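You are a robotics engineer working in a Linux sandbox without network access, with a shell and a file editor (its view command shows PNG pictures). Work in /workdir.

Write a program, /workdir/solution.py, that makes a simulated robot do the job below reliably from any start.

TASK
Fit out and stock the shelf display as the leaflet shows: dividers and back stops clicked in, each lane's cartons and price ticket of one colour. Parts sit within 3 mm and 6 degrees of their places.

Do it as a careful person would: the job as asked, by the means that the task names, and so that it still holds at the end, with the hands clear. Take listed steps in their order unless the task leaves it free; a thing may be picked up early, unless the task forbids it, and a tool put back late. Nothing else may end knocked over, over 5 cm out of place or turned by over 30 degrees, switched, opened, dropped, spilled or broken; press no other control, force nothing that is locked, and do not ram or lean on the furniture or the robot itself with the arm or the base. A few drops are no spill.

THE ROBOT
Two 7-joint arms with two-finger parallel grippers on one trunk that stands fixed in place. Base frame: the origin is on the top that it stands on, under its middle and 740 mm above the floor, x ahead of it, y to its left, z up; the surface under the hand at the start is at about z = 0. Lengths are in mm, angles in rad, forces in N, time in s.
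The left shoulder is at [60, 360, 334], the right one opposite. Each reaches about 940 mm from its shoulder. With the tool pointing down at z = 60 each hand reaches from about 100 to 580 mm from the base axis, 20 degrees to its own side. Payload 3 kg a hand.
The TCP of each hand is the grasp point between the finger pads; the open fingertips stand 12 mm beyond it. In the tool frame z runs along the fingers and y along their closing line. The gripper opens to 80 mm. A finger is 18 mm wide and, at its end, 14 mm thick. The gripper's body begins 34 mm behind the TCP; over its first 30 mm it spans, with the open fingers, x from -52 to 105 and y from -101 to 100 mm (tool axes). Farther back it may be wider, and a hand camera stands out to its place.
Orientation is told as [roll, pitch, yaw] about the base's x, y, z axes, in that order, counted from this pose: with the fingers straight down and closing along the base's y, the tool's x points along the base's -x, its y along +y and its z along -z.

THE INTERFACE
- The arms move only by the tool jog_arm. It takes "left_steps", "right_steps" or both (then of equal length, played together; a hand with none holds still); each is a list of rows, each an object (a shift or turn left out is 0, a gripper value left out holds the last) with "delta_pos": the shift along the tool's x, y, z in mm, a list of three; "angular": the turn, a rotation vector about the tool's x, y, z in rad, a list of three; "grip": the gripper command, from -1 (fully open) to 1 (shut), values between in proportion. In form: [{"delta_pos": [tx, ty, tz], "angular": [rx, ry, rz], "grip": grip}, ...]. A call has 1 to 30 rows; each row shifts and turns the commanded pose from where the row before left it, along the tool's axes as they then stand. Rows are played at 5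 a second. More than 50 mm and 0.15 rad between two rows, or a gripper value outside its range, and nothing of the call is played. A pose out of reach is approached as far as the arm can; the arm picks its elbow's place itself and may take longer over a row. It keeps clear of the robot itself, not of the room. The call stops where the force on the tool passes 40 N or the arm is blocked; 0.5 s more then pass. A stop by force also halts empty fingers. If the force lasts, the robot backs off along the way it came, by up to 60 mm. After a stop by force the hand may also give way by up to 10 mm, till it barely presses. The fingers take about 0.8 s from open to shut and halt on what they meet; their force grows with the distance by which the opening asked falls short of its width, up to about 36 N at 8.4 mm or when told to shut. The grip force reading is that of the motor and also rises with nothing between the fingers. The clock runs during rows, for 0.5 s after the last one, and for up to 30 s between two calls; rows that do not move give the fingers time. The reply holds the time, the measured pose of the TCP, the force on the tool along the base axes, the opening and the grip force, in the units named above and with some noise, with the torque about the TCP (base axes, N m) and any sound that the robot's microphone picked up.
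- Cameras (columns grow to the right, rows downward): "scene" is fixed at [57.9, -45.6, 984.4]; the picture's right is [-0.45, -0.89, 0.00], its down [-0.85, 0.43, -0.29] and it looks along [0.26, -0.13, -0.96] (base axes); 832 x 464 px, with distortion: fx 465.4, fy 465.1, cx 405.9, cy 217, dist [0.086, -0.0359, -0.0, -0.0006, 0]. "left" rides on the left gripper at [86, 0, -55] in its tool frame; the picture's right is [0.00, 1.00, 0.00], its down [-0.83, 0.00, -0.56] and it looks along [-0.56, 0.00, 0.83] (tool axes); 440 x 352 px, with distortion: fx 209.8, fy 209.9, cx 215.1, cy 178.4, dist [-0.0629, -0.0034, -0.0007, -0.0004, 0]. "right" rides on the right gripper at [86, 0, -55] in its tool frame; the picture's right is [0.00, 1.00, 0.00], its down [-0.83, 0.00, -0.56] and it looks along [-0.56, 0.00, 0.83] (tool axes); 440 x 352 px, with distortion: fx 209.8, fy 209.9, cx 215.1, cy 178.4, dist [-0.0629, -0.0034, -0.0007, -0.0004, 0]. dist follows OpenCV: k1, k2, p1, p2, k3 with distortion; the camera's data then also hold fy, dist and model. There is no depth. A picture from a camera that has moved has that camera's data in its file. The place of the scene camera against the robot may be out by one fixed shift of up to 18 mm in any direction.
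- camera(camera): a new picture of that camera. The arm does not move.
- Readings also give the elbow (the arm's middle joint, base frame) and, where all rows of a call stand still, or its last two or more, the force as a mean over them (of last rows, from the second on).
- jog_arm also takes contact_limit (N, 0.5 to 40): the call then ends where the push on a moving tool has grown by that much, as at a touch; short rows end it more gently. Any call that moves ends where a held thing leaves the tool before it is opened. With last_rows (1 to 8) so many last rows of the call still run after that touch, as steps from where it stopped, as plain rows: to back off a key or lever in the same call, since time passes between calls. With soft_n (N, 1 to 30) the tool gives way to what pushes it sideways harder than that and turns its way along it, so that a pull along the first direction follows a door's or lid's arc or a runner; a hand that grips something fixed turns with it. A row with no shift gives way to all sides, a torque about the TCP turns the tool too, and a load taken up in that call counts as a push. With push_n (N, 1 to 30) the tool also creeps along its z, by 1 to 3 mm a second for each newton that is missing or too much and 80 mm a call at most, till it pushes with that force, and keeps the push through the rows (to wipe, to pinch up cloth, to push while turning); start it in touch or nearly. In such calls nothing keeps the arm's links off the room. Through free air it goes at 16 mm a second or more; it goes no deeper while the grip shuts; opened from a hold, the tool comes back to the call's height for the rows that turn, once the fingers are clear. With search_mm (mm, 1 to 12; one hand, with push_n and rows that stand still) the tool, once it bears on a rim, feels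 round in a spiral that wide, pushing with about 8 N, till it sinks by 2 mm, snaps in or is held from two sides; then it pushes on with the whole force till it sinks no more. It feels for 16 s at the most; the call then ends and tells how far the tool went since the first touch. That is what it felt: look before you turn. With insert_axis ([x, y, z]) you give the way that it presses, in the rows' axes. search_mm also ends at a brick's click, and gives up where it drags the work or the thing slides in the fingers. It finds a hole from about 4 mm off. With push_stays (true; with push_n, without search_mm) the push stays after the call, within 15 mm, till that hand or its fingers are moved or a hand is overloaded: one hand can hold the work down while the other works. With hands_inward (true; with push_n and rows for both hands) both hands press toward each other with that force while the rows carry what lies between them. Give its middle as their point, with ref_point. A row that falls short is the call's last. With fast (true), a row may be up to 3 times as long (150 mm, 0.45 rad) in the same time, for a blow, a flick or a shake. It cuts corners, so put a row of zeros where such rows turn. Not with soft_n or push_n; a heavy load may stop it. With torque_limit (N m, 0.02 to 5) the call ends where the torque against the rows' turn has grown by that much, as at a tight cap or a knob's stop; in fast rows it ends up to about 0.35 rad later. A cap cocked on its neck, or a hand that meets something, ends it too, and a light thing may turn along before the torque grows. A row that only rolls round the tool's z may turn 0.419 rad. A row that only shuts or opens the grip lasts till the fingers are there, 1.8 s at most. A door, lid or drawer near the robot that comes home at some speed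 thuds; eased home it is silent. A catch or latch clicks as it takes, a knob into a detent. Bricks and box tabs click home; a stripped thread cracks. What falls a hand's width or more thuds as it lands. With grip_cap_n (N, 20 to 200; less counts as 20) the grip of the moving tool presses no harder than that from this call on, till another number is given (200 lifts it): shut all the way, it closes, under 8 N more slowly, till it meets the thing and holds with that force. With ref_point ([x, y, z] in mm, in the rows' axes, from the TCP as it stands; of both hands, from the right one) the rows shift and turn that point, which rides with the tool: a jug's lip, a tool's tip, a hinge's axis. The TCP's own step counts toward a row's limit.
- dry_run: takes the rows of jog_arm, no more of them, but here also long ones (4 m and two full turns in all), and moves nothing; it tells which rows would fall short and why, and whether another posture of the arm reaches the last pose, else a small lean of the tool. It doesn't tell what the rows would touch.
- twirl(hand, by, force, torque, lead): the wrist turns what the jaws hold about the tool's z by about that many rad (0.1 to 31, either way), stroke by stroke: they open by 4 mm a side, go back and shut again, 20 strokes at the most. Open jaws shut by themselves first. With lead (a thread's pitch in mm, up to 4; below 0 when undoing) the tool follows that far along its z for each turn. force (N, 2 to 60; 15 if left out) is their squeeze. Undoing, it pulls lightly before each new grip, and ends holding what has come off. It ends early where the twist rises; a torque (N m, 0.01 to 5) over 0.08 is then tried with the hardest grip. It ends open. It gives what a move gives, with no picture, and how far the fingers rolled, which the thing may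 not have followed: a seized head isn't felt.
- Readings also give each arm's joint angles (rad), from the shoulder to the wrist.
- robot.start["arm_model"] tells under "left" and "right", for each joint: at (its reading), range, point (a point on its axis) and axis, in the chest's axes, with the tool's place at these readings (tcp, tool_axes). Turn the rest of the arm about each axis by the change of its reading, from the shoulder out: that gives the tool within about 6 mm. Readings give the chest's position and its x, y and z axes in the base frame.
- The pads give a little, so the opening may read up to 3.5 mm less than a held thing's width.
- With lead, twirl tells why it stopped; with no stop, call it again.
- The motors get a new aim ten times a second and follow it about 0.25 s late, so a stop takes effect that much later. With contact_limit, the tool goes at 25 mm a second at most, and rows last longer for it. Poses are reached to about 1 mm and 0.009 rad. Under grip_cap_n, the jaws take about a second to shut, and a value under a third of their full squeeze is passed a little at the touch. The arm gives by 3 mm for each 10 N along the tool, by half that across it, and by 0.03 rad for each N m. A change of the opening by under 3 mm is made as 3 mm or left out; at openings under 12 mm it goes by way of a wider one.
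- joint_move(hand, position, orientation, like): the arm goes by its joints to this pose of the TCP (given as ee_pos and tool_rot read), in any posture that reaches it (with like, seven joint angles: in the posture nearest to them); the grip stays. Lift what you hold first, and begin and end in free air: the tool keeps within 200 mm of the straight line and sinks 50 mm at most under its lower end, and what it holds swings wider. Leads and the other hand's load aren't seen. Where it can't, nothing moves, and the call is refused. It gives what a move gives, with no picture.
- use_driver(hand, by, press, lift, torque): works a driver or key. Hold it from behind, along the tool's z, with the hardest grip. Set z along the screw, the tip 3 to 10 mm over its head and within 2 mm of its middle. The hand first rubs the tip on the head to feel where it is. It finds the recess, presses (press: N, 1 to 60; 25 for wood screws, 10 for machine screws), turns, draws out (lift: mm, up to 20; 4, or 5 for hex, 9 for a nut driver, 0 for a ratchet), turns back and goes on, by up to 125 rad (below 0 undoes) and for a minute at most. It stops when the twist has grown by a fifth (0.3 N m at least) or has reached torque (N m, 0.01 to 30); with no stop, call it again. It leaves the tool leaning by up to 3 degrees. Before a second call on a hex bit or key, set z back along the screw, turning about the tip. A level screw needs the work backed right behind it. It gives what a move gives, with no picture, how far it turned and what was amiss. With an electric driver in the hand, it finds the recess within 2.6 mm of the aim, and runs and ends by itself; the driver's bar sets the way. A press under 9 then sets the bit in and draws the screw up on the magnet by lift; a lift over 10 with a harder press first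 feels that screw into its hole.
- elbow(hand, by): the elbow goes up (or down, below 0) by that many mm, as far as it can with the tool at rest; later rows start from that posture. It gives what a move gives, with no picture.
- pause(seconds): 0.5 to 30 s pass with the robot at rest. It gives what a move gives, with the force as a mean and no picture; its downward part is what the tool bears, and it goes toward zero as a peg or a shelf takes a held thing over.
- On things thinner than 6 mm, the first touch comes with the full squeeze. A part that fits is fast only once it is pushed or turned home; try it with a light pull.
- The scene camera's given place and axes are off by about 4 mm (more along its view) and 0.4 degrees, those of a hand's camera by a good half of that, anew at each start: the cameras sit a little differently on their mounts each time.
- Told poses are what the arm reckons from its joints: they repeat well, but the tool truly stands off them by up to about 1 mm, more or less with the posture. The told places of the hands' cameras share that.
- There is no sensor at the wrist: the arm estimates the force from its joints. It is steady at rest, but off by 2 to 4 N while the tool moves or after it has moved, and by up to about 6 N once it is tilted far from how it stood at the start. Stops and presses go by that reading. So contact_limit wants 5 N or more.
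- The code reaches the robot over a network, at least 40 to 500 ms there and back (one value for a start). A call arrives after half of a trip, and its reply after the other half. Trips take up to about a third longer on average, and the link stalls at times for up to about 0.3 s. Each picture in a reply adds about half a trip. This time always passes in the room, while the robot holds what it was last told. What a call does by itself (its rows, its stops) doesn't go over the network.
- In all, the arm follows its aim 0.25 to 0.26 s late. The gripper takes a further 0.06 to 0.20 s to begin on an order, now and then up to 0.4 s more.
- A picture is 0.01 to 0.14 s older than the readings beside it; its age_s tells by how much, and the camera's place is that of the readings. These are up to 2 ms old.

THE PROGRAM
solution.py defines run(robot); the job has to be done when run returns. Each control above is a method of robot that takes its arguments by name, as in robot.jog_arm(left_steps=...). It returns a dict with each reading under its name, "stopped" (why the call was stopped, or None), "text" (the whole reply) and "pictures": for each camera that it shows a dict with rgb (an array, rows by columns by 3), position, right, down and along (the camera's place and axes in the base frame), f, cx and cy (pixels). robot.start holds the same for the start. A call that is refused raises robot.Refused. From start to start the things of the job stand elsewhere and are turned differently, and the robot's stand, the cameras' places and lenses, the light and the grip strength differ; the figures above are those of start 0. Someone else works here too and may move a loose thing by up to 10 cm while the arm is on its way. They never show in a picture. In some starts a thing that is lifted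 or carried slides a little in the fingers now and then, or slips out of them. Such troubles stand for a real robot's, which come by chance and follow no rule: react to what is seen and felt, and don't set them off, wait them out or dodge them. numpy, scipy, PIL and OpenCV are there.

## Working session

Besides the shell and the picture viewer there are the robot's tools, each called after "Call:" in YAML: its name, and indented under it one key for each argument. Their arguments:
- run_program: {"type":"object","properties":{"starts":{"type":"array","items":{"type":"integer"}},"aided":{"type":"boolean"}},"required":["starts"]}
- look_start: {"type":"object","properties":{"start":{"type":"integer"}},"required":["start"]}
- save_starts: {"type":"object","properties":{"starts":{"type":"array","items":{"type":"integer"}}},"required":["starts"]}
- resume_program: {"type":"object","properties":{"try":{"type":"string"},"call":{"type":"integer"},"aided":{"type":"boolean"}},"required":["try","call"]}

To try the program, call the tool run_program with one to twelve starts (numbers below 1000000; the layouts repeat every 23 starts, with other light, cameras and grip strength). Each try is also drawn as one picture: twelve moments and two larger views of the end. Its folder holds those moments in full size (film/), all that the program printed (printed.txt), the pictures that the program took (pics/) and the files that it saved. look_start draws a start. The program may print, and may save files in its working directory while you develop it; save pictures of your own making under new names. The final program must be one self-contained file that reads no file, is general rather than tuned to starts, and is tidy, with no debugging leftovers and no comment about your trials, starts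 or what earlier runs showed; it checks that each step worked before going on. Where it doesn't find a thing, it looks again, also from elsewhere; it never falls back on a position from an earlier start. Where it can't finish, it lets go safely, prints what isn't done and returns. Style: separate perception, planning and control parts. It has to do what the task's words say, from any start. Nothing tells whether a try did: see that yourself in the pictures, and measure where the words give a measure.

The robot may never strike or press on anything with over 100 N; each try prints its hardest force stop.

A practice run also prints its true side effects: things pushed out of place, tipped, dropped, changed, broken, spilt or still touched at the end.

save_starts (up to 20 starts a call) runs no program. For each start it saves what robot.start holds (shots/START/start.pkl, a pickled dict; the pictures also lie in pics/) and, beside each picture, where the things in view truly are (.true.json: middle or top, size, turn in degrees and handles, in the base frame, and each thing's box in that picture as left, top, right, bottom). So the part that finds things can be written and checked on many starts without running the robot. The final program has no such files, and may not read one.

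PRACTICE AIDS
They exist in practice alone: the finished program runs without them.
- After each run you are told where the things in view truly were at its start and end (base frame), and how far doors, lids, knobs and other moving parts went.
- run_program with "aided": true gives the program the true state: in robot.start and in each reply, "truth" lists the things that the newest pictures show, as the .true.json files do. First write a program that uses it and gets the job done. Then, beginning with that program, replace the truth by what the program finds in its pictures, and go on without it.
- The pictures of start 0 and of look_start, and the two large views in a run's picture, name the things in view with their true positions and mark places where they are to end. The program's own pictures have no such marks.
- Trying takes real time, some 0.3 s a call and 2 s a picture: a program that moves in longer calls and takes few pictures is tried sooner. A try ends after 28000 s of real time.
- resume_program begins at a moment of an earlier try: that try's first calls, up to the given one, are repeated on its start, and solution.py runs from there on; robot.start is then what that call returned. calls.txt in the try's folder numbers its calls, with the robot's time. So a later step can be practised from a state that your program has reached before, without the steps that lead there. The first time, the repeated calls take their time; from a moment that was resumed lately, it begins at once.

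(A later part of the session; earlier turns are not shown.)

```bash
cd /workdir && cat > /tmp/st.py <<'EOF'
exec(open('/workdir/dev/load.py').read())
import glob,re,collections
C=collections.Counter(); K=collections.Counter(); ex={}
for d in sorted(glob.glob('/workdir/runs/02[0-5]_start*')):
    try: L=pickle.load(open(d+'/log.pkl','rb'))
    except Exception: continue
    for n,k,a,rep in L:
        if rep['stopped']: C[k,re.sub(r'[-\d.]+','#',re.sub('left|right','H',rep['stopped']))[:200]]+=1
        for key in rep:
            if not re.match(r'(left|right)_|t$|chest|text|stopped',key):
                kk=re.sub(r'[-\d.]+','#',re.sub('left|right','H',key))[:100]; K[kk]+=1; ex.setdefault(kk,[]).append((d[-11:],n,str(rep[key])[:150]))
for k,v in C.most_common(): print(v,k)
for k,v in K.most_common(): print(v,k,ex[k][0])
for k in ex:
    if 'reach' in k:
        last=None
        for e in ex[k]:
            if last is None or last[0]!=e[0] or e[1]>last[1]+8: print(e)
            last=e
EOF
python3 /tmp/st.py
```

```text
490 ('jog_arm', "stopped in row # (H hand): the force on the tool changed by as much as was asked; the commanded pose now lies on the row's line, as far along as the tool got")
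42 ('jog_arm', 'stopped in row # (H hand): it sank and bears again, or is held from two sides; the commanded pose is now the measured one')
27 ('jog_arm', "stopped in row # (H hand): the arm was blocked (arm near the robot's body); the commanded pose is now the measured one")
7 ('jog_arm', 'stopped in row # (H hand): the held thing H the tool; the commanded pose is now the measured one')
6 ('joint_move', 'stopped (H hand): the held thing H the tool; the commanded pose is now the measured one')
4 ('jog_arm', 'stopped in row # (H hand): the force on the tool passed its limit at # N (the readings are from after the stop); the commanded pose is now the measured one')
1 ('joint_move', 'stopped (H hand): the arm was blocked (forearm on something outside); the commanded pose is now the measured one')
12974 H joints allow a turn about the tool's z of ('020_start11', 1, '[3.316, -4.189]')
3658 head pan, tilt ('020_start22', 1, '[0.126, 1.108]')
1974 stops so far ('/022_start2', 183, '1')
717 hardest press of base, trunk or arm so far ('/022_start2', 183, '151 N')
174 heard ('/021_start0', 51, 'snap')
85 H hand out of reach, approached as far as the arm can ('/022_start5', 88, "row 29 (row 29: the arm would meet the robot's body; short by 3.0 mm and 0.0 rad)")
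71 the H tool went since the first touch ('/021_start0', 145, '[-0.2, 0.3, -0.9]')
1 the H forearm leant on something, up to # N ('/022_start2', 183, '')
('/022_start5', 88, "row 29 (row 29: the arm would meet the robot's body; short by 3.0 mm and 0.0 rad)")
('/022_start6', 534, "row 23 (row 23: the arm would meet the robot's body; short by 4.0 mm and 0.017 rad)")
('/022_start9', 788, "row 4 (row 4: the arm would meet the robot's body; short by 3.0 mm and 0.0 rad)")
('025_start15', 817, "row 2 (row 2: the arm would meet the robot's body; short by 4.0 mm and 0.017 rad)")
('025_start15', 834, "row 2 (row 2: the arm would meet the robot's body; short by 3.0 mm and 0.0 rad)")
('025_start15', 851, "row 1 (row 1: the arm would meet the robot's body; short by 3.0 mm and 0.0 rad)")
('025_start15', 868, "row 2 (row 2: the arm would meet the robot's body; short by 4.0 mm and 0.0 rad)")
('/025_start9', 751, "row 4 (row 4: the arm would meet the robot's body; short by 3.0 mm and 0.0 rad)")
('/025_start9', 768, "row 3 (row 3: the arm would meet the robot's body; short by 3.0 mm and 0.0 rad)")
('/025_start9', 785, "row 3 (row 3: the arm would meet the robot's body; short by 4.0 mm and 0.017 rad)")
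('/025_start9', 802, "row 2 (row 2: the arm would meet the robot's body; short by 4.0 mm and 0.017 rad)")
('/025_start9', 853, "row 2 (row 2: the arm would meet the robot's body; short by 3.0 mm and 0.017 rad)")
('/025_start9', 870, "row 1 (row 1: the arm would meet the robot's body; short by 3.0 mm and 0.0 rad)")
```

```bash
cd /workdir && cat > /tmp/st2.py <<'EOF'
exec(open('/workdir/dev/load.py').read())
import glob,re,collections
np.set_printoptions(linewidth=200,precision=1,suppress=True)
pairs=[(a,b) for a in range(4) for b in range(5,8)]
def gaps(h,q):
    p=sphere_places(h,np.array(q)); d=np.linalg.norm(p[:,None]-p[None],axis=-1)-SPHERES[:,3][:,None]-SPHERES[:,3][None]
    return np.array([d[np.ix_(SPHERE_LINK==a,SPHERE_LINK==b)].min() for a,b in pairs])
print(pairs)
ok=[]
for d in sorted(glob.glob('/workdir/runs/02[0-5]_start*')):
    try: L=pickle.load(open(d+'/log.pkl','rb'))
    except Exception: continue
    last=-99
    for n,k,a,rep in L:
        h=a.get('hand') or ('left' if 'left_steps' in a else 'right')
        bad='body' in (rep['stopped'] or '') or any('out of reach' in x for x in rep)
        q=rep[h+'_joint angles']
        if bad:
            if n>last+30: print(d[-11:],n,h[0],'B' if rep['stopped'] else 'R',gaps(h,q).round().astype(int),np.round(q,1))
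            last=n
        elif k=='jog_arm' and n>last+3: ok.append((gaps(h,q),q,d[-11:],n))
G=np.array([o[0] for o in ok]); print(len(G))
for p in (0,0.1,1): print(p,np.percentile(G,p,axis=0).round().astype(int))
EOF
python3 /tmp/st2.py
```

```text
[(0, 5), (0, 6), (0, 7), (1, 5), (1, 6), (1, 7), (2, 5), (2, 6), (2, 7), (3, 5), (3, 6), (3, 7)]
/022_start5 88 l R [145 173 125  68 121 126   7  39 107  69 228 320] [-1.3  0.3  2.   3.  -0.9  0.3 -1.5]
/022_start6 534 r R [216 148  78  95  13  32  87  97 120  71 159 252] [ 0.6  0.2 -2.2  2.9 -2.7 -0.4 -1. ]
/022_start8 703 r B [224 212 178  92 149 140  13  46  76  71 193 294] [-0.3 -0.9  1.2  2.9 -1.9 -0.2 -0.2]
/022_start9 788 r R [165  87  72  41   7  49  73  43 123  70 168 285] [ 0.7 -0.  -0.7  3.  -2.9  0.1 -0.3]
025_start11 724 r B [139 188 135  66 150 125   0  88 127  71 240 320] [ 0.6 -0.1  0.8  2.9 -1.4  0.8 -0.6]
025_start15 817 r R [237 124 106 166  86  91  75  11  81  70 177 288] [-0.8 -0.   1.3  3.   2.4 -0.   1.2]
025_start19 919 r B [136 183 130  63 147 121   1  89 128  70 239 320] [ 0.6 -0.1  0.7  2.9 -1.4  0.8 -0.6]
/025_start6 697 r B [148 202 149  75 158 137   1  92 128  71 243 320] [ 0.5 -0.1  0.8  2.9 -1.3  0.8 -0.7]
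/025_start7 844 r B [118 154  99  38 120  90   3  85 129  66 231 319] [ 0.9 -0.1  0.5  3.  -1.5  0.8 -0.4]
/025_start9 751 r R [220 126 109 156  95  96  64   7  81  69 191 299] [-0.9 -0.2  1.6  3.   2.1  0.1  1.7]
/025_start9 853 r R [235 129 111 164  93  97  72  10  81  70 182 292] [-0.8 -0.1  1.5  3.   2.2 -0.   1.5]
12787
0 [ 85  93  36  19  22  17   0   7  31  65 155 210]
0.1 [112  98  39  36  33  46   3  19  54  69 163 237]
1 [139 124  54  67  65  62  13  46  81  70 176 265]
```

```bash
cd /workdir && cat > /tmp/st3.py <<'EOF'
exec(open('/workdir/dev/load.py').read())
for n,k,a,rep in log((25,9)):
    if 750<=n<=757:
        rows=a['right_steps']; print(n,len(rows),np.sum([r['delta_pos'] for r in rows],0).round(1),rep['right_ee_pos'],[(x,rep[x]) for x in rep if 'reach' in x])
for n,k,a,rep in log((22,5)):
    if 86<=n<=91:
        h='left'; rows=a.get('left_steps',[]); print(n,k,len(rows),np.sum([r.get('delta_pos',[0,0,0]) for r in rows],0).round(1),rep['left_ee_pos'],[(x,rep[x]) for x in rep if 'reach' in x])
print([r for n,k,a,r in log((25,9)) if n==752][0]['text'][-500:])
EOF
python3 /tmp/st3.py; grep -h "PRINT refused" runs/025_start*/trace.txt | sed -E 's/^ *[0-9]+ +[0-9.]+ PRINT refused [0-9]+ //; s/\[.*//; s/[-0-9.]+/#/g' | sort | uniq -c | sort -rn | head
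```

```text
750 4 [-6.3  1.3 10.2] [279.2, -311.3, 80.1] []
751 4 [-7.8  0.8  9.4] [275.7, -312.2, 74.2] [('right hand out of reach, approached as far as the arm can', "row 4 (row 4: the arm would meet the robot's body; short by 3.0 mm and 0.0 rad)")]
752 5 [-4.9  0.2 15.9] [275.7, -312.1, 74.2] [('right hand out of reach, approached as far as the arm can', "row 1 (row 1: the arm would meet the robot's body; short by 3.0 mm and 0.0 rad)")]
753 8 [-6.1  0.3 27.6] [275.7, -312.1, 74.2] [('right hand out of reach, approached as far as the arm can', "row 1 (row 1: the arm would meet the robot's body; short by 3.0 mm and 0.0 rad)")]
754 8 [-6.   0.4 30.7] [275.7, -312.1, 74.2] [('right hand out of reach, approached as far as the arm can', "row 1 (row 1: the arm would meet the robot's body; short by 4.0 mm and 0.0 rad)")]
755 30 [-7.9  0.5 59.2] [275.7, -312.1, 74.2] []
756 2 [-0.5  0.   4. ] [275.7, -312.1, 74.2] []
757 5 [  2.1  -0.1 -24.9] [273.9, -312.1, 89.5] [('right hand out of reach, approached as far as the arm can', 'row 4 (row 4: joint 5 at its end (1 is at the shoulder); short by 4.0 mm and 0.0 rad)')]
86 joint_move 0 0.0 [255.6, 73.2, 215.4] []
88 jog_arm 30 [-35.4 -60.7 129. ] [217.6, 127.6, 92.5] [('left hand out of reach, approached as far as the arm can', "row 29 (row 29: the arm would meet the robot's body; short by 3.0 mm and 0.0 rad)")]
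89 jog_arm 2 [0.  0.  5.8] [217.3, 127.5, 87.5] []
91 jog_arm 3 [-1.1 -3.8  7.3] [217.3, 127.5, 87.5] []
 -0.15, 0.15]
right_finger_gap: 47.6
right_gripper_force: 18.2
right_joint angles: [-0.92, -0.159, 1.646, 3.03, 2.061, 0.065, 1.742]
right_elbow: [92.0, -266.0, 644.9]
right hand out of reach, approached as far as the arm can: row 1 (row 1: the arm would meet the robot's body; short by 3.0 mm and 0.0 rad)
right joints allow a turn about the tool's z of: [0.0, -2.967]
chest position: [-0.2, 0.0, 333.9]
chest axes: [[1.0, 0.0, 0.0], [0.0, 1.0, 0.0], [0.0, 0.0, 1.0]]
head pan, tilt: [-0.675, 1.093]
     56 joint_move it found no way there; nothing moved 
```

```bash
cd /workdir && cat dev/load.py; for s in 6 7 11 18 22 9 17; do echo "== $s"; grep -A2 -E "CARRY .*carton.*seat" runs/025_start$s/trace.txt | grep -v "^--" | sed -E 's/ +/ /g; s/\[ /[/g; s/ \]/]/g; s/\. / /g' | paste - - - | tail -3 | sed -E 's/\[[^]]*\] -> //; s/take.*leave/leave/; s/ q\[.*//'; done
```

```text
import glob,pickle,sys,time,json
_src=''.join(open(f).read() for f in sorted(glob.glob('/workdir/src/*.py')))
open('/tmp/_all.py','w').write(_src)
exec(compile(_src,'/tmp/_all.py','exec'))
np.set_printoptions(precision=2,suppress=True,linewidth=170)
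def rundir(run): return glob.glob(f'/workdir/runs/{run:03d}_*')[0] if isinstance(run,int) else f'/workdir/runs/{run[0]:03d}_start{run[1]}'
def log(run): return pickle.load(open(rundir(run)+'/log.pkl','rb'))
def startof(run): return int(rundir(run).split('start')[-1].split('_')[0])
def shots(run):
    S=pickle.load(open(rundir(run)+'/shots.pkl','rb'))
    for s in S:
        if s['rgb'].ndim<3: s['rgb']=cv2.imdecode(s['rgb'],1)
    return S
def start(s): return pickle.load(open(f'/workdir/shots/{s}/start.pkl','rb'))
def toolof(rd,h): return pose(rd[h+'_ee_pos'],Rotation.from_euler('xyz',rd[h+'_tool_rot']).as_matrix()@TOOL_DOWN)
class _R: pass
def rigof(st):
    r=_R(); r.start=st; return Rig(r)
def viewsof(run,calib=True,S=None,ncal=10):
    S=shots(run) if S is None else S
    if isinstance(run,int) and run<10: g=rigof(start(startof(run)))
    else: g=rigof({**S[0]['read'],'pictures':{'left':S[0],'right':S[1]}})
    V=[]
    for s in S:
        if s['cam']=='scene': continue
        g.reply=s['read']; v=g.view(s['cam'],s); v.truth=s['truth']; v.tag=s.get('tag'); v.call=s.get('call'); V.append(v)
    if calib:
        for h in HANDS:
            W=[v for v in V[:ncal] if v.hand==h and v.opening>60]
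            if W: g.mount[h]=rough_mount(W[0],g.told_mount[h])
        g.mount=calibrate([v for v in V[:ncal] if v.opening>60],g.mount,[])
        for v in V: v.mount_at(g.mount[v.hand])
    return g,V
def save(ims,cols,name='/tmp/v.png'):
    ims=list(ims)
    H=max(i.shape[0] for i in ims);W=max(i.shape[1] for i in ims)
    ims=[np.pad(i,((0,H-i.shape[0]),(0,W-i.shape[1]),(0,0))) for i in ims]
    while len(ims)%cols: ims.append(np.zeros_like(ims[0]))
    cv2.imwrite(name,np.vstack([np.hstack(ims[i:i+cols]) for i in range(0,len(ims),cols)])[:,:,::-1])
def draw(v,trs=(),sc=3,crop=None,gain=1.3,text=None):
    im=cv2.resize((np.clip(v.rgb/255*gain,0,1)**.8*255).astype(np.uint8),None,fx=sc,fy=sc,interpolation=cv2.INTER_CUBIC)
    for t in trs:
        for p,m in zip(t.pixel,t.matched()):
            cv2.circle(im,tuple(np.round(((p+.5)*sc-.5)*16).astype(int)),16 if sc>1.5 else 8,(0,255,0) if m>.4 else (255,0,0),-1,cv2.LINE_AA,4)
    if crop: im=im[int(max(crop[2],0)*sc):int(crop[3]*sc),int(max(crop[0],0)*sc):int(crop[1]*sc)]
    im=np.ascontiguousarray(im[::-1,::-1])
    if text is not None: cv2.putText(im,str(text),(4,16),0,.5,(255,255,0),1,cv2.LINE_AA)
    return im
def P(T): return None if T is None else np.array([*T[:3,3],np.degrees(yaw_of(T)),np.degrees(np.arccos(min(T[2,2],1)))]).round(1)
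def D(T): return np.array([*T[:3,3],*np.degrees(rotvec_of(T[:3,:3]))]).round(2)
def layout(n):
    d=pickle.load(open(f'/workdir/dev/lay/{n}.pkl','rb')); W=Workplace(); K={k.name:k for k in (DIVIDER,STOP,FENCE,CARTON,TICKET,HEADER)}
    W.__dict__.update(_boards(d)); W.parts=[Part(K[k],c,T) for k,c,T in d['parts']]; return W
def _boards(d):
    d=dict(d); B={b.name:b for b in (BASE,RACK,TRAY)}
    if 'boards' in d:
        for k in ('boards','homes'): d[k]={B[n]:T for n,T in d[k].items()}
    else:
        d['boards']={b:d.pop(n) for n,b in B.items()}; d['homes']=dict(d['boards']); d.pop('base_home',None)
    return d
def filled(W,seats):
    for seat in seats:
        W=W.without(W.candidates(seat)[:1]); W.parts.append(Part(seat.kind,seat.colour(W.lanes),W.base@seat.pose,seat))
    return W
KINDS={k.name:k for k in (DIVIDER,STOP,FENCE,CARTON,TICKET,HEADER)}
def states(run): return pickle.load(open(rundir(run)+'/states.pkl','rb'))
def placeof(state):
    W=Workplace(); d=_boards(state['place'])
    for key in('parts','lost'): d[key]=[Part(KINDS[k],c,T,None if s is None else SEATS[s]) for k,c,T,s in d[key]]
    W.__dict__.update(d); return W
class Run:
    """lazy views of a traced run, by call number"""
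    def __init__(s,run):
        s.S=pickle.load(open(rundir(run)+'/shots.pkl','rb')); s.st=states(run); s.by={x['call']:x for x in s.S[2:]}
        a=[dict(x,rgb=cv2.imdecode(x['rgb'],1)) for x in s.S[:2]]
        s.rig=rigof({**a[0]['read'],'pictures':{'left':a[0],'right':a[1]}}); s.rig.mount=s.st[min(s.st)]['mount']; s.first=a
        s.trace=open(rundir(run)+'/trace.txt').read().split('\n')
    def view(s,call):
        x=s.by[call]; s.rig.reply=x['read']; v=s.rig.view(x['cam'],dict(x,rgb=cv2.imdecode(x['rgb'],1))); v.truth=x['truth']; v.call=call; return v
    def calls(s,a,b): return [c for c in s.by if a<=c<=b]
    def place(s,call): return placeof(s.st[max(k for k in s.st if k<=call)])
def truepose(t,kind): return pose(np.array(t['centre'])-kind.middle,rot_z(np.radians(t['yaw'])))
def overlay(v,part,where,others=Boxes(),**k):
    return draw(v,[Traces(v,part.edges.at(where),others+part.kind.boxes.at(where),3)],**k)
== 6
 489 958.7 CARRY blue carton [266.7 -73.4 7 -89.9 0.] seat cost 2.0	 leave left c0.3 w50 o64.0 tip[0 0 54.] lean0 n2 h140
 528 1029.3 CARRY green carton [265.8 -205.3 7 -89.6 0.] seat cost 1.7	 leave left c0.4 w50 o64.0 tip[0 0 54.] lean15 n2 h140
 565 1096.0 CARRY orange carton [264.8 -139 7 90.4 0.] seat cost 5.1	 leave right c2.7 w50 o52.4 tip[0 -9 75.] lean15 n2 h140
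== 7
 639 1168.0 CARRY blue carton [264.3 -73.1 7 -89.8 0.] seat cost 1.9	 leave right c1.4 w50 o64.0 tip[0 0 54.] lean0 n2 h140
 678 1233.4 CARRY green carton [264.3 -206.3 7 -89.8 0.] seat cost 3.2	 leave right c2.5 w50 o64.0 tip[0 0 54.] lean15 n2 h140
 714 1296.1 CARRY orange carton [263.6 -140.1 7 90.1 0.] seat cost 5.0	 leave right c2.7 w50 o52.4 tip[0 -9 75.] lean15 n2 h140
== 11
 525 955.4 CARRY blue carton [265 -73.8 7 -89.7 0.] seat cost 2.0	 leave right c1.4 w50 o64.0 tip[0 0 54.] lean0 n2 h140
 563 1015.1 CARRY green carton [265 -206 7 90.4 0.] seat cost 3.6	 leave right c2.6 w50 o64.0 tip[0 0 54.] lean15 n2 h140
 597 1070.5 CARRY orange carton [264.9 -139.5 7 -89.6 0.] seat cost 6.5	 leave right c3.8 w50 o52.4 tip[0 9 75.] lean0 n2 h140
== 18
 460 831.2 CARRY blue carton [280 -141 7 89.6 0.] seat cost 2.9	 leave right c0.4 w50 o64.0 tip[0 0 54.] lean45 n2 h140
 495 885.2 CARRY green carton [281.2 -8.5 7 89.7 0.] seat cost 0.8	 leave left c0.5 w50 o64.0 tip[0 0 54.] lean0 n2 h140
 533 946.7 CARRY orange carton [281.2 -75.5 7 89.4 0.] seat cost 3.4	 leave left c2.0 w50 o52.4 tip[0 0 73.] lean0 n2 h140
== 22
 617 1159.8 CARRY blue carton [265.5 25.4 7 -89.7 0.] seat cost 0.9	 leave right c0.4 w50 o64.0 tip[0 0 54.] lean0 n2 h140
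 653 1219.0 CARRY green carton [266.1 -106 7 -89.7 0.] seat cost 0.7	 leave left c0.3 w50 o64.0 tip[0 0 54.] lean0 n2 h140
 690 1283.7 CARRY orange carton [264.8 -39.6 7 -89.9 0.] seat cost 4.8	 leave left c2.1 w50 o52.4 tip[0 0 73.] lean0 n2 h140
== 9
 508 1037.2 CARRY blue carton [318 -242.9 7 94.4 0.] seat cost 4.8	 leave right c2.3 w50 o64.0 tip[0 0 61.] lean15 n2 h140
 543 1103.4 CARRY green carton [328.6 -374.3 7 -85.7 0.] seat cost 2.7	 leave right c1.7 w50 o64.0 tip[0 0 54.] lean15 n2 h140
 578 1169.3 CARRY orange carton [322.4 -308.3 7 94.2 0.] seat cost 5.6	 leave right c3.1 w50 o52.4 tip[0 -9 75.] lean15 n2 h140
== 17
 477 847.2 CARRY blue carton [280.4 -329.5 7 -7 0.] seat cost 4.9	 leave right c4.3 w50 o64.0 tip[0 0 54.] lean15 n3 h90
 515 923.9 CARRY green carton [410.8 -346.8 7 -7 0.] seat cost 1.8	 leave right c1.3 w50 o64.0 tip[0 0 54.] lean0 n2 h140
 550 978.8 CARRY orange carton [346.4 -338.5 7 -6.9 0.] seat cost 6.3	 leave right c4.8 w50 o52.4 tip[0 0 73.] lean0 n2 h140
```

```bash
cd /workdir && cat > /tmp/nud.py <<'EOF'
exec(open('/workdir/dev/load.py').read())
import re
for s in (6,7,11,18,22,9,17,20):
    R=Run((25,s)); ks=[int(l.split()[0]) for l in R.trace if 'CARRY' in l and 'carton' in l and 'seat' in l]
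    k=ks[-1]; W=R.place(k); print('==',s,k)
    L={n:(a,r) for n,_,a,r in log((25,s))}
    for c in R.calls(k+8,k+48):
        x=R.by[c]; T=[t for t in x['truth'] if 'carton' in t['name']]
        out=[]
        for lane in (-66,0,66):
            P_=[(apply(inverse(W.base),np.array(t['centre'])),t) for t in T]
            P_=[(p,t) for p,t in P_ if abs(p[0]-lane)<15 and abs(p[1]+39.5)<15]
            out.append('%5.1f %5.1f z%3.0f t%s'%(P_[0][0][0]-lane,P_[0][0][1]+39.5,P_[0][0][2],P_[0][1].get('tilt')) if P_ else ' '*19)
        if out[1].strip(): print(c,' | '.join(out),x['read'][x['cam']+'_finger_gap'])
EOF
python3 /tmp/nud.py
```

```text
== 6 565
587   2.0   1.6 z 47 t0 |  -0.0  -0.8 z213 t0 |   1.0   1.7 z 47 t0 48.6
589   2.0   1.6 z 47 t0 |  -0.0   0.2 z134 t0 |   1.0   1.7 z 47 t0 48.6
602  -2.0   1.7 z 47 t0 |   1.0  -0.8 z 47 t0 |   3.0   1.7 z 47 t0 52.5
612  -2.0   1.7 z 47 t0 |   1.0  -0.8 z 47 t0 |   3.0   1.7 z 47 t0 60.9
== 7 714
732  -0.1   0.5 z 47 t0 |  -1.1   0.4 z212 t0 |   0.9   1.2 z 47 t0 49.0
734  -0.1   0.5 z 47 t0 |  -0.1   1.4 z134 t0 |   0.9   1.2 z 47 t0 49.0
747  -2.1   0.5 z 47 t0 |   0.9   1.4 z 47 t0 |   3.9   1.2 z 47 t0 53.0
753  -2.1   0.5 z 47 t0 |   0.9   1.4 z 47 t0 |   3.9   1.2 z 47 t0 61.9
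755  -2.1   0.5 z 47 t0 |   0.9   1.4 z 47 t0 |   3.9   1.2 z 47 t0 61.9
== 11 597
614   0.5   1.6 z 47 t0 |   0.5   0.1 z212 t0 |   0.5  -0.3 z 47 t0 48.3
616   0.5   1.6 z 47 t0 |  -0.5   0.1 z134 t0 |   0.5  -0.3 z 47 t0 48.3
629  -2.5   1.6 z 47 t0 |   0.5  -0.9 z 47 t0 |   3.5  -0.3 z 47 t0 52.2
635  -2.5   1.6 z 47 t0 |   0.5  -0.9 z 47 t0 |   3.5  -0.3 z 47 t0 62.4
637  -2.5   1.6 z 47 t0 |   0.5  -0.9 z 47 t0 |   3.5  -0.3 z 47 t0 62.4
== 18 533
549   0.5  -0.4 z 47 t0 |   0.5   0.2 z212 t0 |  -0.5   0.8 z 47 t0 48.8
551   0.5  -0.4 z 47 t0 |  -0.5   2.2 z133 t0 |  -0.5   0.8 z 47 t0 48.8
564  -2.5  -0.5 z 47 t0 |   0.5   0.2 z 47 t0 |   3.5   1.9 z 47 t0 52.8
571  -2.5  -0.5 z 47 t0 |   0.5   0.2 z 47 t0 |   3.5   1.9 z 47 t0 57.8
573  -2.5  -0.5 z 47 t0 |   0.5   0.2 z 47 t0 |   3.5   1.9 z 47 t0 57.8
== 22 690
707   0.4  -0.6 z 47 t0 |   0.4   0.2 z212 t0 |   0.4   1.0 z 47 t0 48.6
709   0.4  -0.6 z 47 t0 |   0.4   0.2 z135 t0 |   0.4   1.0 z 47 t0 48.6
722  -1.6  -0.6 z 47 t0 |   0.4  -0.8 z 47 t0 |   3.4   1.0 z 47 t0 52.7
729  -1.6  -0.6 z 47 t0 |   0.4  -0.8 z 47 t0 |   3.4   1.0 z 47 t0 61.5
731  -1.6  -0.6 z 47 t0 |   0.4  -0.8 z 47 t0 |   3.4   1.0 z 47 t0 61.5
== 9 578
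596   0.6   1.4 z 47 t0 |   0.7   0.5 z212 t1 |  -0.0   1.8 z 47 t0 48.8
598   0.6   1.4 z 47 t0 |   0.7   0.5 z134 t1 |  -0.0   1.8 z 47 t0 48.8
611   0.6   1.4 z 47 t0 |   0.7   0.5 z 47 t0 |   1.0   1.7 z 47 t0 52.9
618                     |   0.7   0.5 z 47 t0 |   1.0   1.7 z 47 t0 57.7
621                     |   0.7   0.5 z 47 t0 |   1.0   1.7 z 47 t0 57.7
== 17 550
568  -1.1   1.5 z 47 t0 |  -0.6   1.5 z212 t0 |  -1.1   1.3 z 47 t0 49.0
570  -1.1   1.5 z 47 t0 |  -0.6   1.5 z134 t0 |  -1.1   1.3 z 47 t0 49.0
583  -3.2   2.2 z 47 t0 |  -0.5   0.5 z 47 t0 |   3.0   0.8 z 47 t0 52.8
== 20 613
632   0.5   1.1 z 47 t0 |   0.3   0.6 z212 t0 |  -0.8  -1.0 z 47 t0 48.7
634   0.5   1.1 z 47 t0 |   0.4  -0.4 z134 t0 |  -0.8  -1.0 z 47 t0 48.7
647   0.5   1.1 z 47 t0 |   0.3   0.6 z 47 t0 |   0.2  -0.9 z 47 t0 52.6
658   0.5   1.1 z 47 t0 |   0.3   0.6 z 47 t0 |   0.2  -0.9 z 47 t0 58.0
660   0.5   1.1 z 47 t0 |   0.3   0.6 z 47 t0 |   0.2  -0.9 z 47 t0 58.0
```

```bash
cd /workdir && python3 dev/calls.py 25 18 552 564 | cut -c1-150; python3 dev/calls.py 25 20 640 647 | cut -c1-150; grep -A2 -E "CARRY .*carton.*seat" runs/025_start20/trace.txt | tail -1; sed -n 555,566p runs/025_start18/calls.txt | cut -c1-150
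```

```text
552 jog l [280.2 -75.5 180. ] [ 0. -1. -2.] 48.8   
553 jog l [278.8 -75.2 165.2] [ 3. -1. -0.] 48.8   
554 jog l [280.6 -75.9 151.8] [ 2.  0. -0.] 48.8   
555 jog l [279.9 -75.3 137.7] [ 2. -0.  0.] 48.8   
556 jog l [279.7 -75.4 124. ] [ 1. -0.  0.] 48.8   
557 jog l [279.3 -75.3 110.3] [ 1. -0.  1.] 48.8   
558 jog l [280.4 -75.5  97.1] [ 1. -1. -0.] 48.8   
559 jog l [280.  -74.6  92.8] [ 1. -1. -0.] 48.8   
560 jog l [280.5 -75.2  91.8] [ 1. -2.  1.] 48.8  stopped in row 4 (left hand): touch 
561 jog l [279.6 -74.6  91.9] [ 1. -2.  0.] 52.8   
562 jog l [280.1 -75.1 116.8] [ 1. -1. -2.] 52.8   
563 jog l [279.8 -74.6 179.2] [ 1. -1. -1.] 52.8   
640 jog l [ 333.  -394.9  111.5] [-0. -0.  0.] 48.7   
641 jog l [ 332.5 -395.1   98.6] [ 0. -0. -0.] 48.7   
642 jog l [ 332.7 -395.    95.5] [-0. -0. -0.] 48.7   
643 jog l [ 333.4 -395.8   93.9] [0. 0. 1.] 48.7  stopped in row 4 (left hand): touch 
644 jog l [ 332.6 -395.4   93.9] [-0. -1. -2.] 52.6   
645 jog l [ 333.3 -395.8  119.3] [ 0. -0. -3.] 52.6   
646 jog l [ 332.3 -393.9  181.1] [-1. -1. -1.] 52.6   
      leave left c2.9 w50 o52.4 tip[ 0. -9. 75.] lean8 n2 h140 q[ 0.8  1.1  1.   0.9 -0.8  1.3 -3.4]
555 982.2 s jog_arm
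556 983.6 s jog_arm
557 985.0 s jog_arm
558 986.4 s jog_arm
559 987.2 s jog_arm
560 988.6 s jog_arm
561 989.9 s jog_arm
562 991.5 s jog_arm
563 993.5 s jog_arm
564 993.6 s camera
565 995.3 s jog_arm
566 997.1 s jog_arm
```

```bash
cd /workdir && cat > solution.py <<'EOF'
import numpy as np
def run(robot):
    def show(tag):
        T=[t for t in robot.camera(camera='left')['truth'] if 'carton' in t['name'] and t['centre'][0]<300]
        print(tag,[(t['centre'],t.get('tilt'),t['yaw']) for t in sorted(T,key=lambda t:t['centre'][1])])
    def dz(v,n=2):
        r=robot.jog_arm(left_steps=[{'delta_pos':[0,0,v/n]}]*n); return r['left_ee_pos'],r['left_force'],r['left_finger_gap']
    show('start'); print(dz(-8)); show('up')
    r=robot.jog_arm(left_steps=[{'grip':1-2*52.4/80}]); show(('open',r['left_finger_gap']))
    for k in range(7):
        show(dz(1.5))
    show(dz(-20,5))
EOF
```

```text
(no output)
```

Call:
resume_program:
  try: "025_start18"
  call: 560
  aided: true

```text
start 18: the program ran to its end; ended at 1001 s after 21 calls; force stops 0; side effects: none; picture: runs/026_start18/film.png
truly, at the start (base frame, mm): display base middle [242.0, -75.0, 14.0], turned 90.0 degrees; front fence middle [254.0, -245.0, 27.0], turned -95.0 degrees; price ticket middle [200.0, -316.0, 23.0], turned -95.0 degrees; descaler carton middle [227.0, -540.0, 40.0], turned -77.0 degrees; descaler carton middle [402.0, -241.0, 40.0], turned -63.0 degrees; front fence middle [248.0, -320.0, 27.0], turned -95.0 degrees; price ticket middle [194.0, -390.0, 23.0], turned -95.0 degrees; drain cleaner carton middle [418.0, -104.0, 40.0], turned -109.0 degrees; drain cleaner carton middle [333.0, -523.0, 40.0], turned 14.0 degrees; front fence middle [242.0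, -394.0, 27.0], turned -95.0 degrees; price ticket middle [206.0, -241.0, 23.0], turned -95.0 degrees; cistern block carton middle [401.0, -344.0, 40.0], turned 20.0 degrees; cistern block carton middle [467.0, -224.0, 40.0], turned -106.0 degrees; display header middle [454.0, 169.0, 71.0], turned -96.0 degrees; lane divider middle [308.0, 255.0, 33.0], turned -96.0 degrees; lane divider middle [303.0, 209.0, 33.0], turned -96.0 degrees
truly, at the end (base frame, mm): display base middle [241.0, -75.0, 14.0], turned 90.0 degrees; price ticket middle [200.0, -316.0, 23.0], turned -95.0 degrees; descaler carton middle [281.0, -141.0, 47.0], turned -90.0 degrees; descaler carton middle [242.0, -141.0, 47.0], turned -90.0 degrees; front fence middle [306.0, -10.0, 26.0], turned -91.0 degrees; price ticket middle [194.0, -390.0, 23.0], turned -95.0 degrees; drain cleaner carton middle [280.0, -75.0, 47.0], turned -90.0 degrees; drain cleaner carton middle [244.0, -75.0, 47.0], turned 90.0 degrees; price ticket middle [206.0, -241.0, 23.0], turned -95.0 degrees; cistern block carton middle [244.0, -10.0, 47.0], turned 90.0 degrees; cistern block carton middle [281.0, -6.0, 47.0], turned -91.0 degrees; display header middle [454.0, 169.0, 71.0], turned -96.0 degrees; lane divider middle [242.0, -42.0, 32.0], turned 89.0 degrees; lane divider middle [241.0, -174.0, 32.0], turned 90.0 degrees; lane divider middle [242.0, 24.0, 32.0], turned 89.0 degrees; lane divider middle [241.0, -108.0, 32.0], turned 89.0 degrees
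, 0, -91.0)]
([279.9, -74.8, 99.7], [0.0, -0.6, -2.8], 48.8)
up [([281.0, -141.0, 47.0], 0, -90.0), ([242.0, -141.0, 47.0], 0, -90.0), ([280.0, -75.0, 55.0], 0, -91.0), ([244.0, -75.0, 47.0], 0, 90.0), ([244.0, -10.0, 47.0], 0, 90.0), ([281.0, -10.0, 47.0], 0, -91.0)]
('open', 52.8) [([281.0, -141.0, 47.0], 0, -90.0), ([242.0, -141.0, 47.0], 0, -90.0), ([280.0, -75.0, 47.0], 0, -90.0), ([244.0, -75.0, 47.0], 0, 90.0), ([244.0, -10.0, 47.0], 0, 90.0), ([281.0, -6.0, 47.0], 0, -91.0)]
([279.5, -74.4, 98.4], [1.0, -0.6, -0.8], 52.8) [([281.0, -141.0, 47.0], 0, -90.0), ([242.0, -141.0, 47.0], 0, -90.0), ([280.0, -75.0, 47.0], 0, -90.0), ([244.0, -75.0, 47.0], 0, 90.0), ([244.0, -10.0, 47.0], 0, 90.0), ([281.0, -6.0, 47.0], 0, -91.0)]
([280.0, -74.5, 96.8], [0.8, -0.3, 0.3], 52.8) [([281.0, -141.0, 47.0], 0, -90.0), ([242.0, -141.0, 47.0], 0, -90.0), ([280.0, -75.0, 47.0], 0, -90.0), ([244.0, -75.0, 47.0], 0, 90.0), ([244.0, -10.0, 47.0], 0, 90.0), ([281.0, -6.0, 47.0], 0, -91.0)]
([280.1, -74.6, 95.2], [1.8, -2.1, -1.2], 52.8) [([281.0, -141.0, 47.0], 0, -90.0), ([242.0, -141.0, 47.0], 0, -90.0), ([280.0, -75.0, 47.0], 0, -90.0), ([244.0, -75.0, 47.0], 0, 90.0), ([244.0, -10.0, 47.0], 0, 90.0), ([281.0, -6.0, 47.0], 0, -91.0)]
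([280.1, -74.8, 93.6], [0.6, -1.2, 0.1], 52.8) [([281.0, -141.0, 47.0], 0, -90.0), ([242.0, -141.0, 47.0], 0, -90.0), ([280.0, -75.0, 47.0], 0, -90.0), ([244.0, -75.0, 47.0], 0, 90.0), ([244.0, -10.0, 47.0], 0, 90.0), ([281.0, -6.0, 47.0], 0, -91.0)]
([280.1, -74.7, 91.5], [0.7, -1.4, 0.9], 52.8) [([281.0, -141.0, 47.0], 0, -90.0), ([242.0, -141.0, 47.0], 0, -90.0), ([280.0, -75.0, 47.0], 0, -90.0), ([244.0, -75.0, 47.0], 0, 90.0), ([244.0, -10.0, 47.0], 0, 90.0), ([281.0, -6.0, 47.0], 0, -91.0)]
([280.0, -74.5, 90.5], [2.3, -2.1, 0.6], 52.8) [([281.0, -141.0, 47.0], 0, -90.0), ([242.0, -141.0, 47.0], 0, -90.0), ([280.0, -75.0, 47.0], 0, -90.0), ([244.0, -75.0, 47.0], 0, 90.0), ([244.0, -10.0, 47.0], 0, 90.0), ([281.0, -6.0, 47.0], 0, -91.0)]
([280.1, -74.6, 88.3], [0.9, -1.3, 0.4], 52.8) [([281.0, -141.0, 47.0], 0, -90.0), ([242.0, -141.0, 47.0], 0, -90.0), ([280.0, -75.0, 47.0], 0, -90.0), ([244.0, -75.0, 47.0], 0, 90.0), ([244.0, -10.0, 47.0], 0, 90.0), ([281.0, -6.0, 47.0], 0, -91.0)]
([279.6, -75.3, 108.8], [1.4, -0.3, -1.2], 52.8) [([281.0, -141.0, 47.0], 0, -90.0), ([242.0, -141.0, 47.0], 0, -90.0), ([280.0, -75.0, 47.0], 0, -90.0), ([244.0, -75.0, 47.0], 0, 90.0), ([244.0, -10.0, 47.0], 0, 90.0), ([281.0, -6.0, 47.0], 0, -91.0)]
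```

```bash
cd /workdir && cat > solution.py <<'EOF'
import numpy as np
def run(robot):
    def show(tag):
        T=[t for t in robot.camera(camera='left')['truth'] if 'carton' in t['name'] and 260<t['centre'][0]<300]
        print(tag,[(t['centre'][1],t.get('tilt')) for t in sorted(T,key=lambda t:t['centre'][1])])
    for o in (40,43,46,49,52.4):
        t=robot.pause(seconds=.5)['t']
        r=robot.jog_arm(left_steps=[{'grip':1-2*o/80}]); show((o,r['left_finger_gap'],r['left_gripper_force'],round(r['t']-t,2)))
EOF

```

```text
(no output)
```

Call:
resume_program:
  try: "025_start18"
  call: 560
  aided: true

```text
start 18: the program ran to its end; ended at 1000 s after 15 calls; force stops 0; side effects: none; picture: runs/027_start18/film.png
truly, at the start (base frame, mm): display base middle [242.0, -75.0, 14.0], turned 90.0 degrees; front fence middle [254.0, -245.0, 27.0], turned -95.0 degrees; price ticket middle [200.0, -316.0, 23.0], turned -95.0 degrees; descaler carton middle [227.0, -540.0, 40.0], turned -77.0 degrees; descaler carton middle [402.0, -241.0, 40.0], turned -63.0 degrees; front fence middle [248.0, -320.0, 27.0], turned -95.0 degrees; price ticket middle [194.0, -390.0, 23.0], turned -95.0 degrees; drain cleaner carton middle [418.0, -104.0, 40.0], turned -109.0 degrees; drain cleaner carton middle [333.0, -523.0, 40.0], turned 14.0 degrees; front fence middle [242.0, -394.0, 27.0], turned -95.0 degrees; price ticket middle [206.0, -241.0, 23.0], turned -95.0 degrees; cistern block carton middle [401.0, -344.0, 40.0], turned 20.0 degrees; cistern block carton middle [467.0, -224.0, 40.0], turned -106.0 degrees; display header middle [454.0, 169.0, 71.0], turned -96.0 degrees; lane divider middle [308.0, 255.0, 33.0], turned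 -96.0 degrees; lane divider middle [303.0, 209.0, 33.0], turned -96.0 degrees
truly, at the end (base frame, mm): display base middle [241.0, -75.0, 14.0], turned 90.0 degrees; price ticket middle [200.0, -316.0, 23.0], turned -95.0 degrees; descaler carton middle [281.0, -144.0, 47.0], turned -90.0 degrees; descaler carton middle [242.0, -141.0, 47.0], turned -90.0 degrees; front fence middle [306.0, -10.0, 26.0], turned -91.0 degrees; price ticket middle [194.0, -390.0, 23.0], turned -95.0 degrees; drain cleaner carton middle [280.0, -75.0, 47.0], turned -91.0 degrees; drain cleaner carton middle [244.0, -75.0, 47.0], turned 90.0 degrees; price ticket middle [206.0, -241.0, 23.0], turned -95.0 degrees; cistern block carton middle [244.0, -10.0, 47.0], turned 90.0 degrees; cistern block carton middle [281.0, -6.0, 47.0], turned -91.0 degrees; display header middle [454.0, 169.0, 71.0], turned -96.0 degrees; lane divider middle [242.0, -42.0, 32.0], turned 89.0 degrees; lane divider middle [241.0, -174.0, 32.0], turned 90.0 degrees; lane divider middle [242.0, 24.0, 32.0], turned 89.0 degrees; lane divider middle [241.0, -108.0, 32.0], turned 89.0 degrees
(40, 48.8, 18.0, 0.8) [(-141.0, 0), (-75.0, 0), (-10.0, 0)]
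(43, 48.8, 17.7, 0.8) [(-141.0, 0), (-75.0, 0), (-10.0, 0)]
(46, 49.2, 11.2, 1.3) [(-141.0, 0), (-75.0, 0), (-10.0, 0)]
(49, 48.6, 23.1, 1.3) [(-141.0, 0), (-75.0, 0), (-10.0, 0)]
(52.4, 52.6, 0.1, 1.3) [(-144.0, 0), (-75.0, 0), (-6.0, 0)]
```

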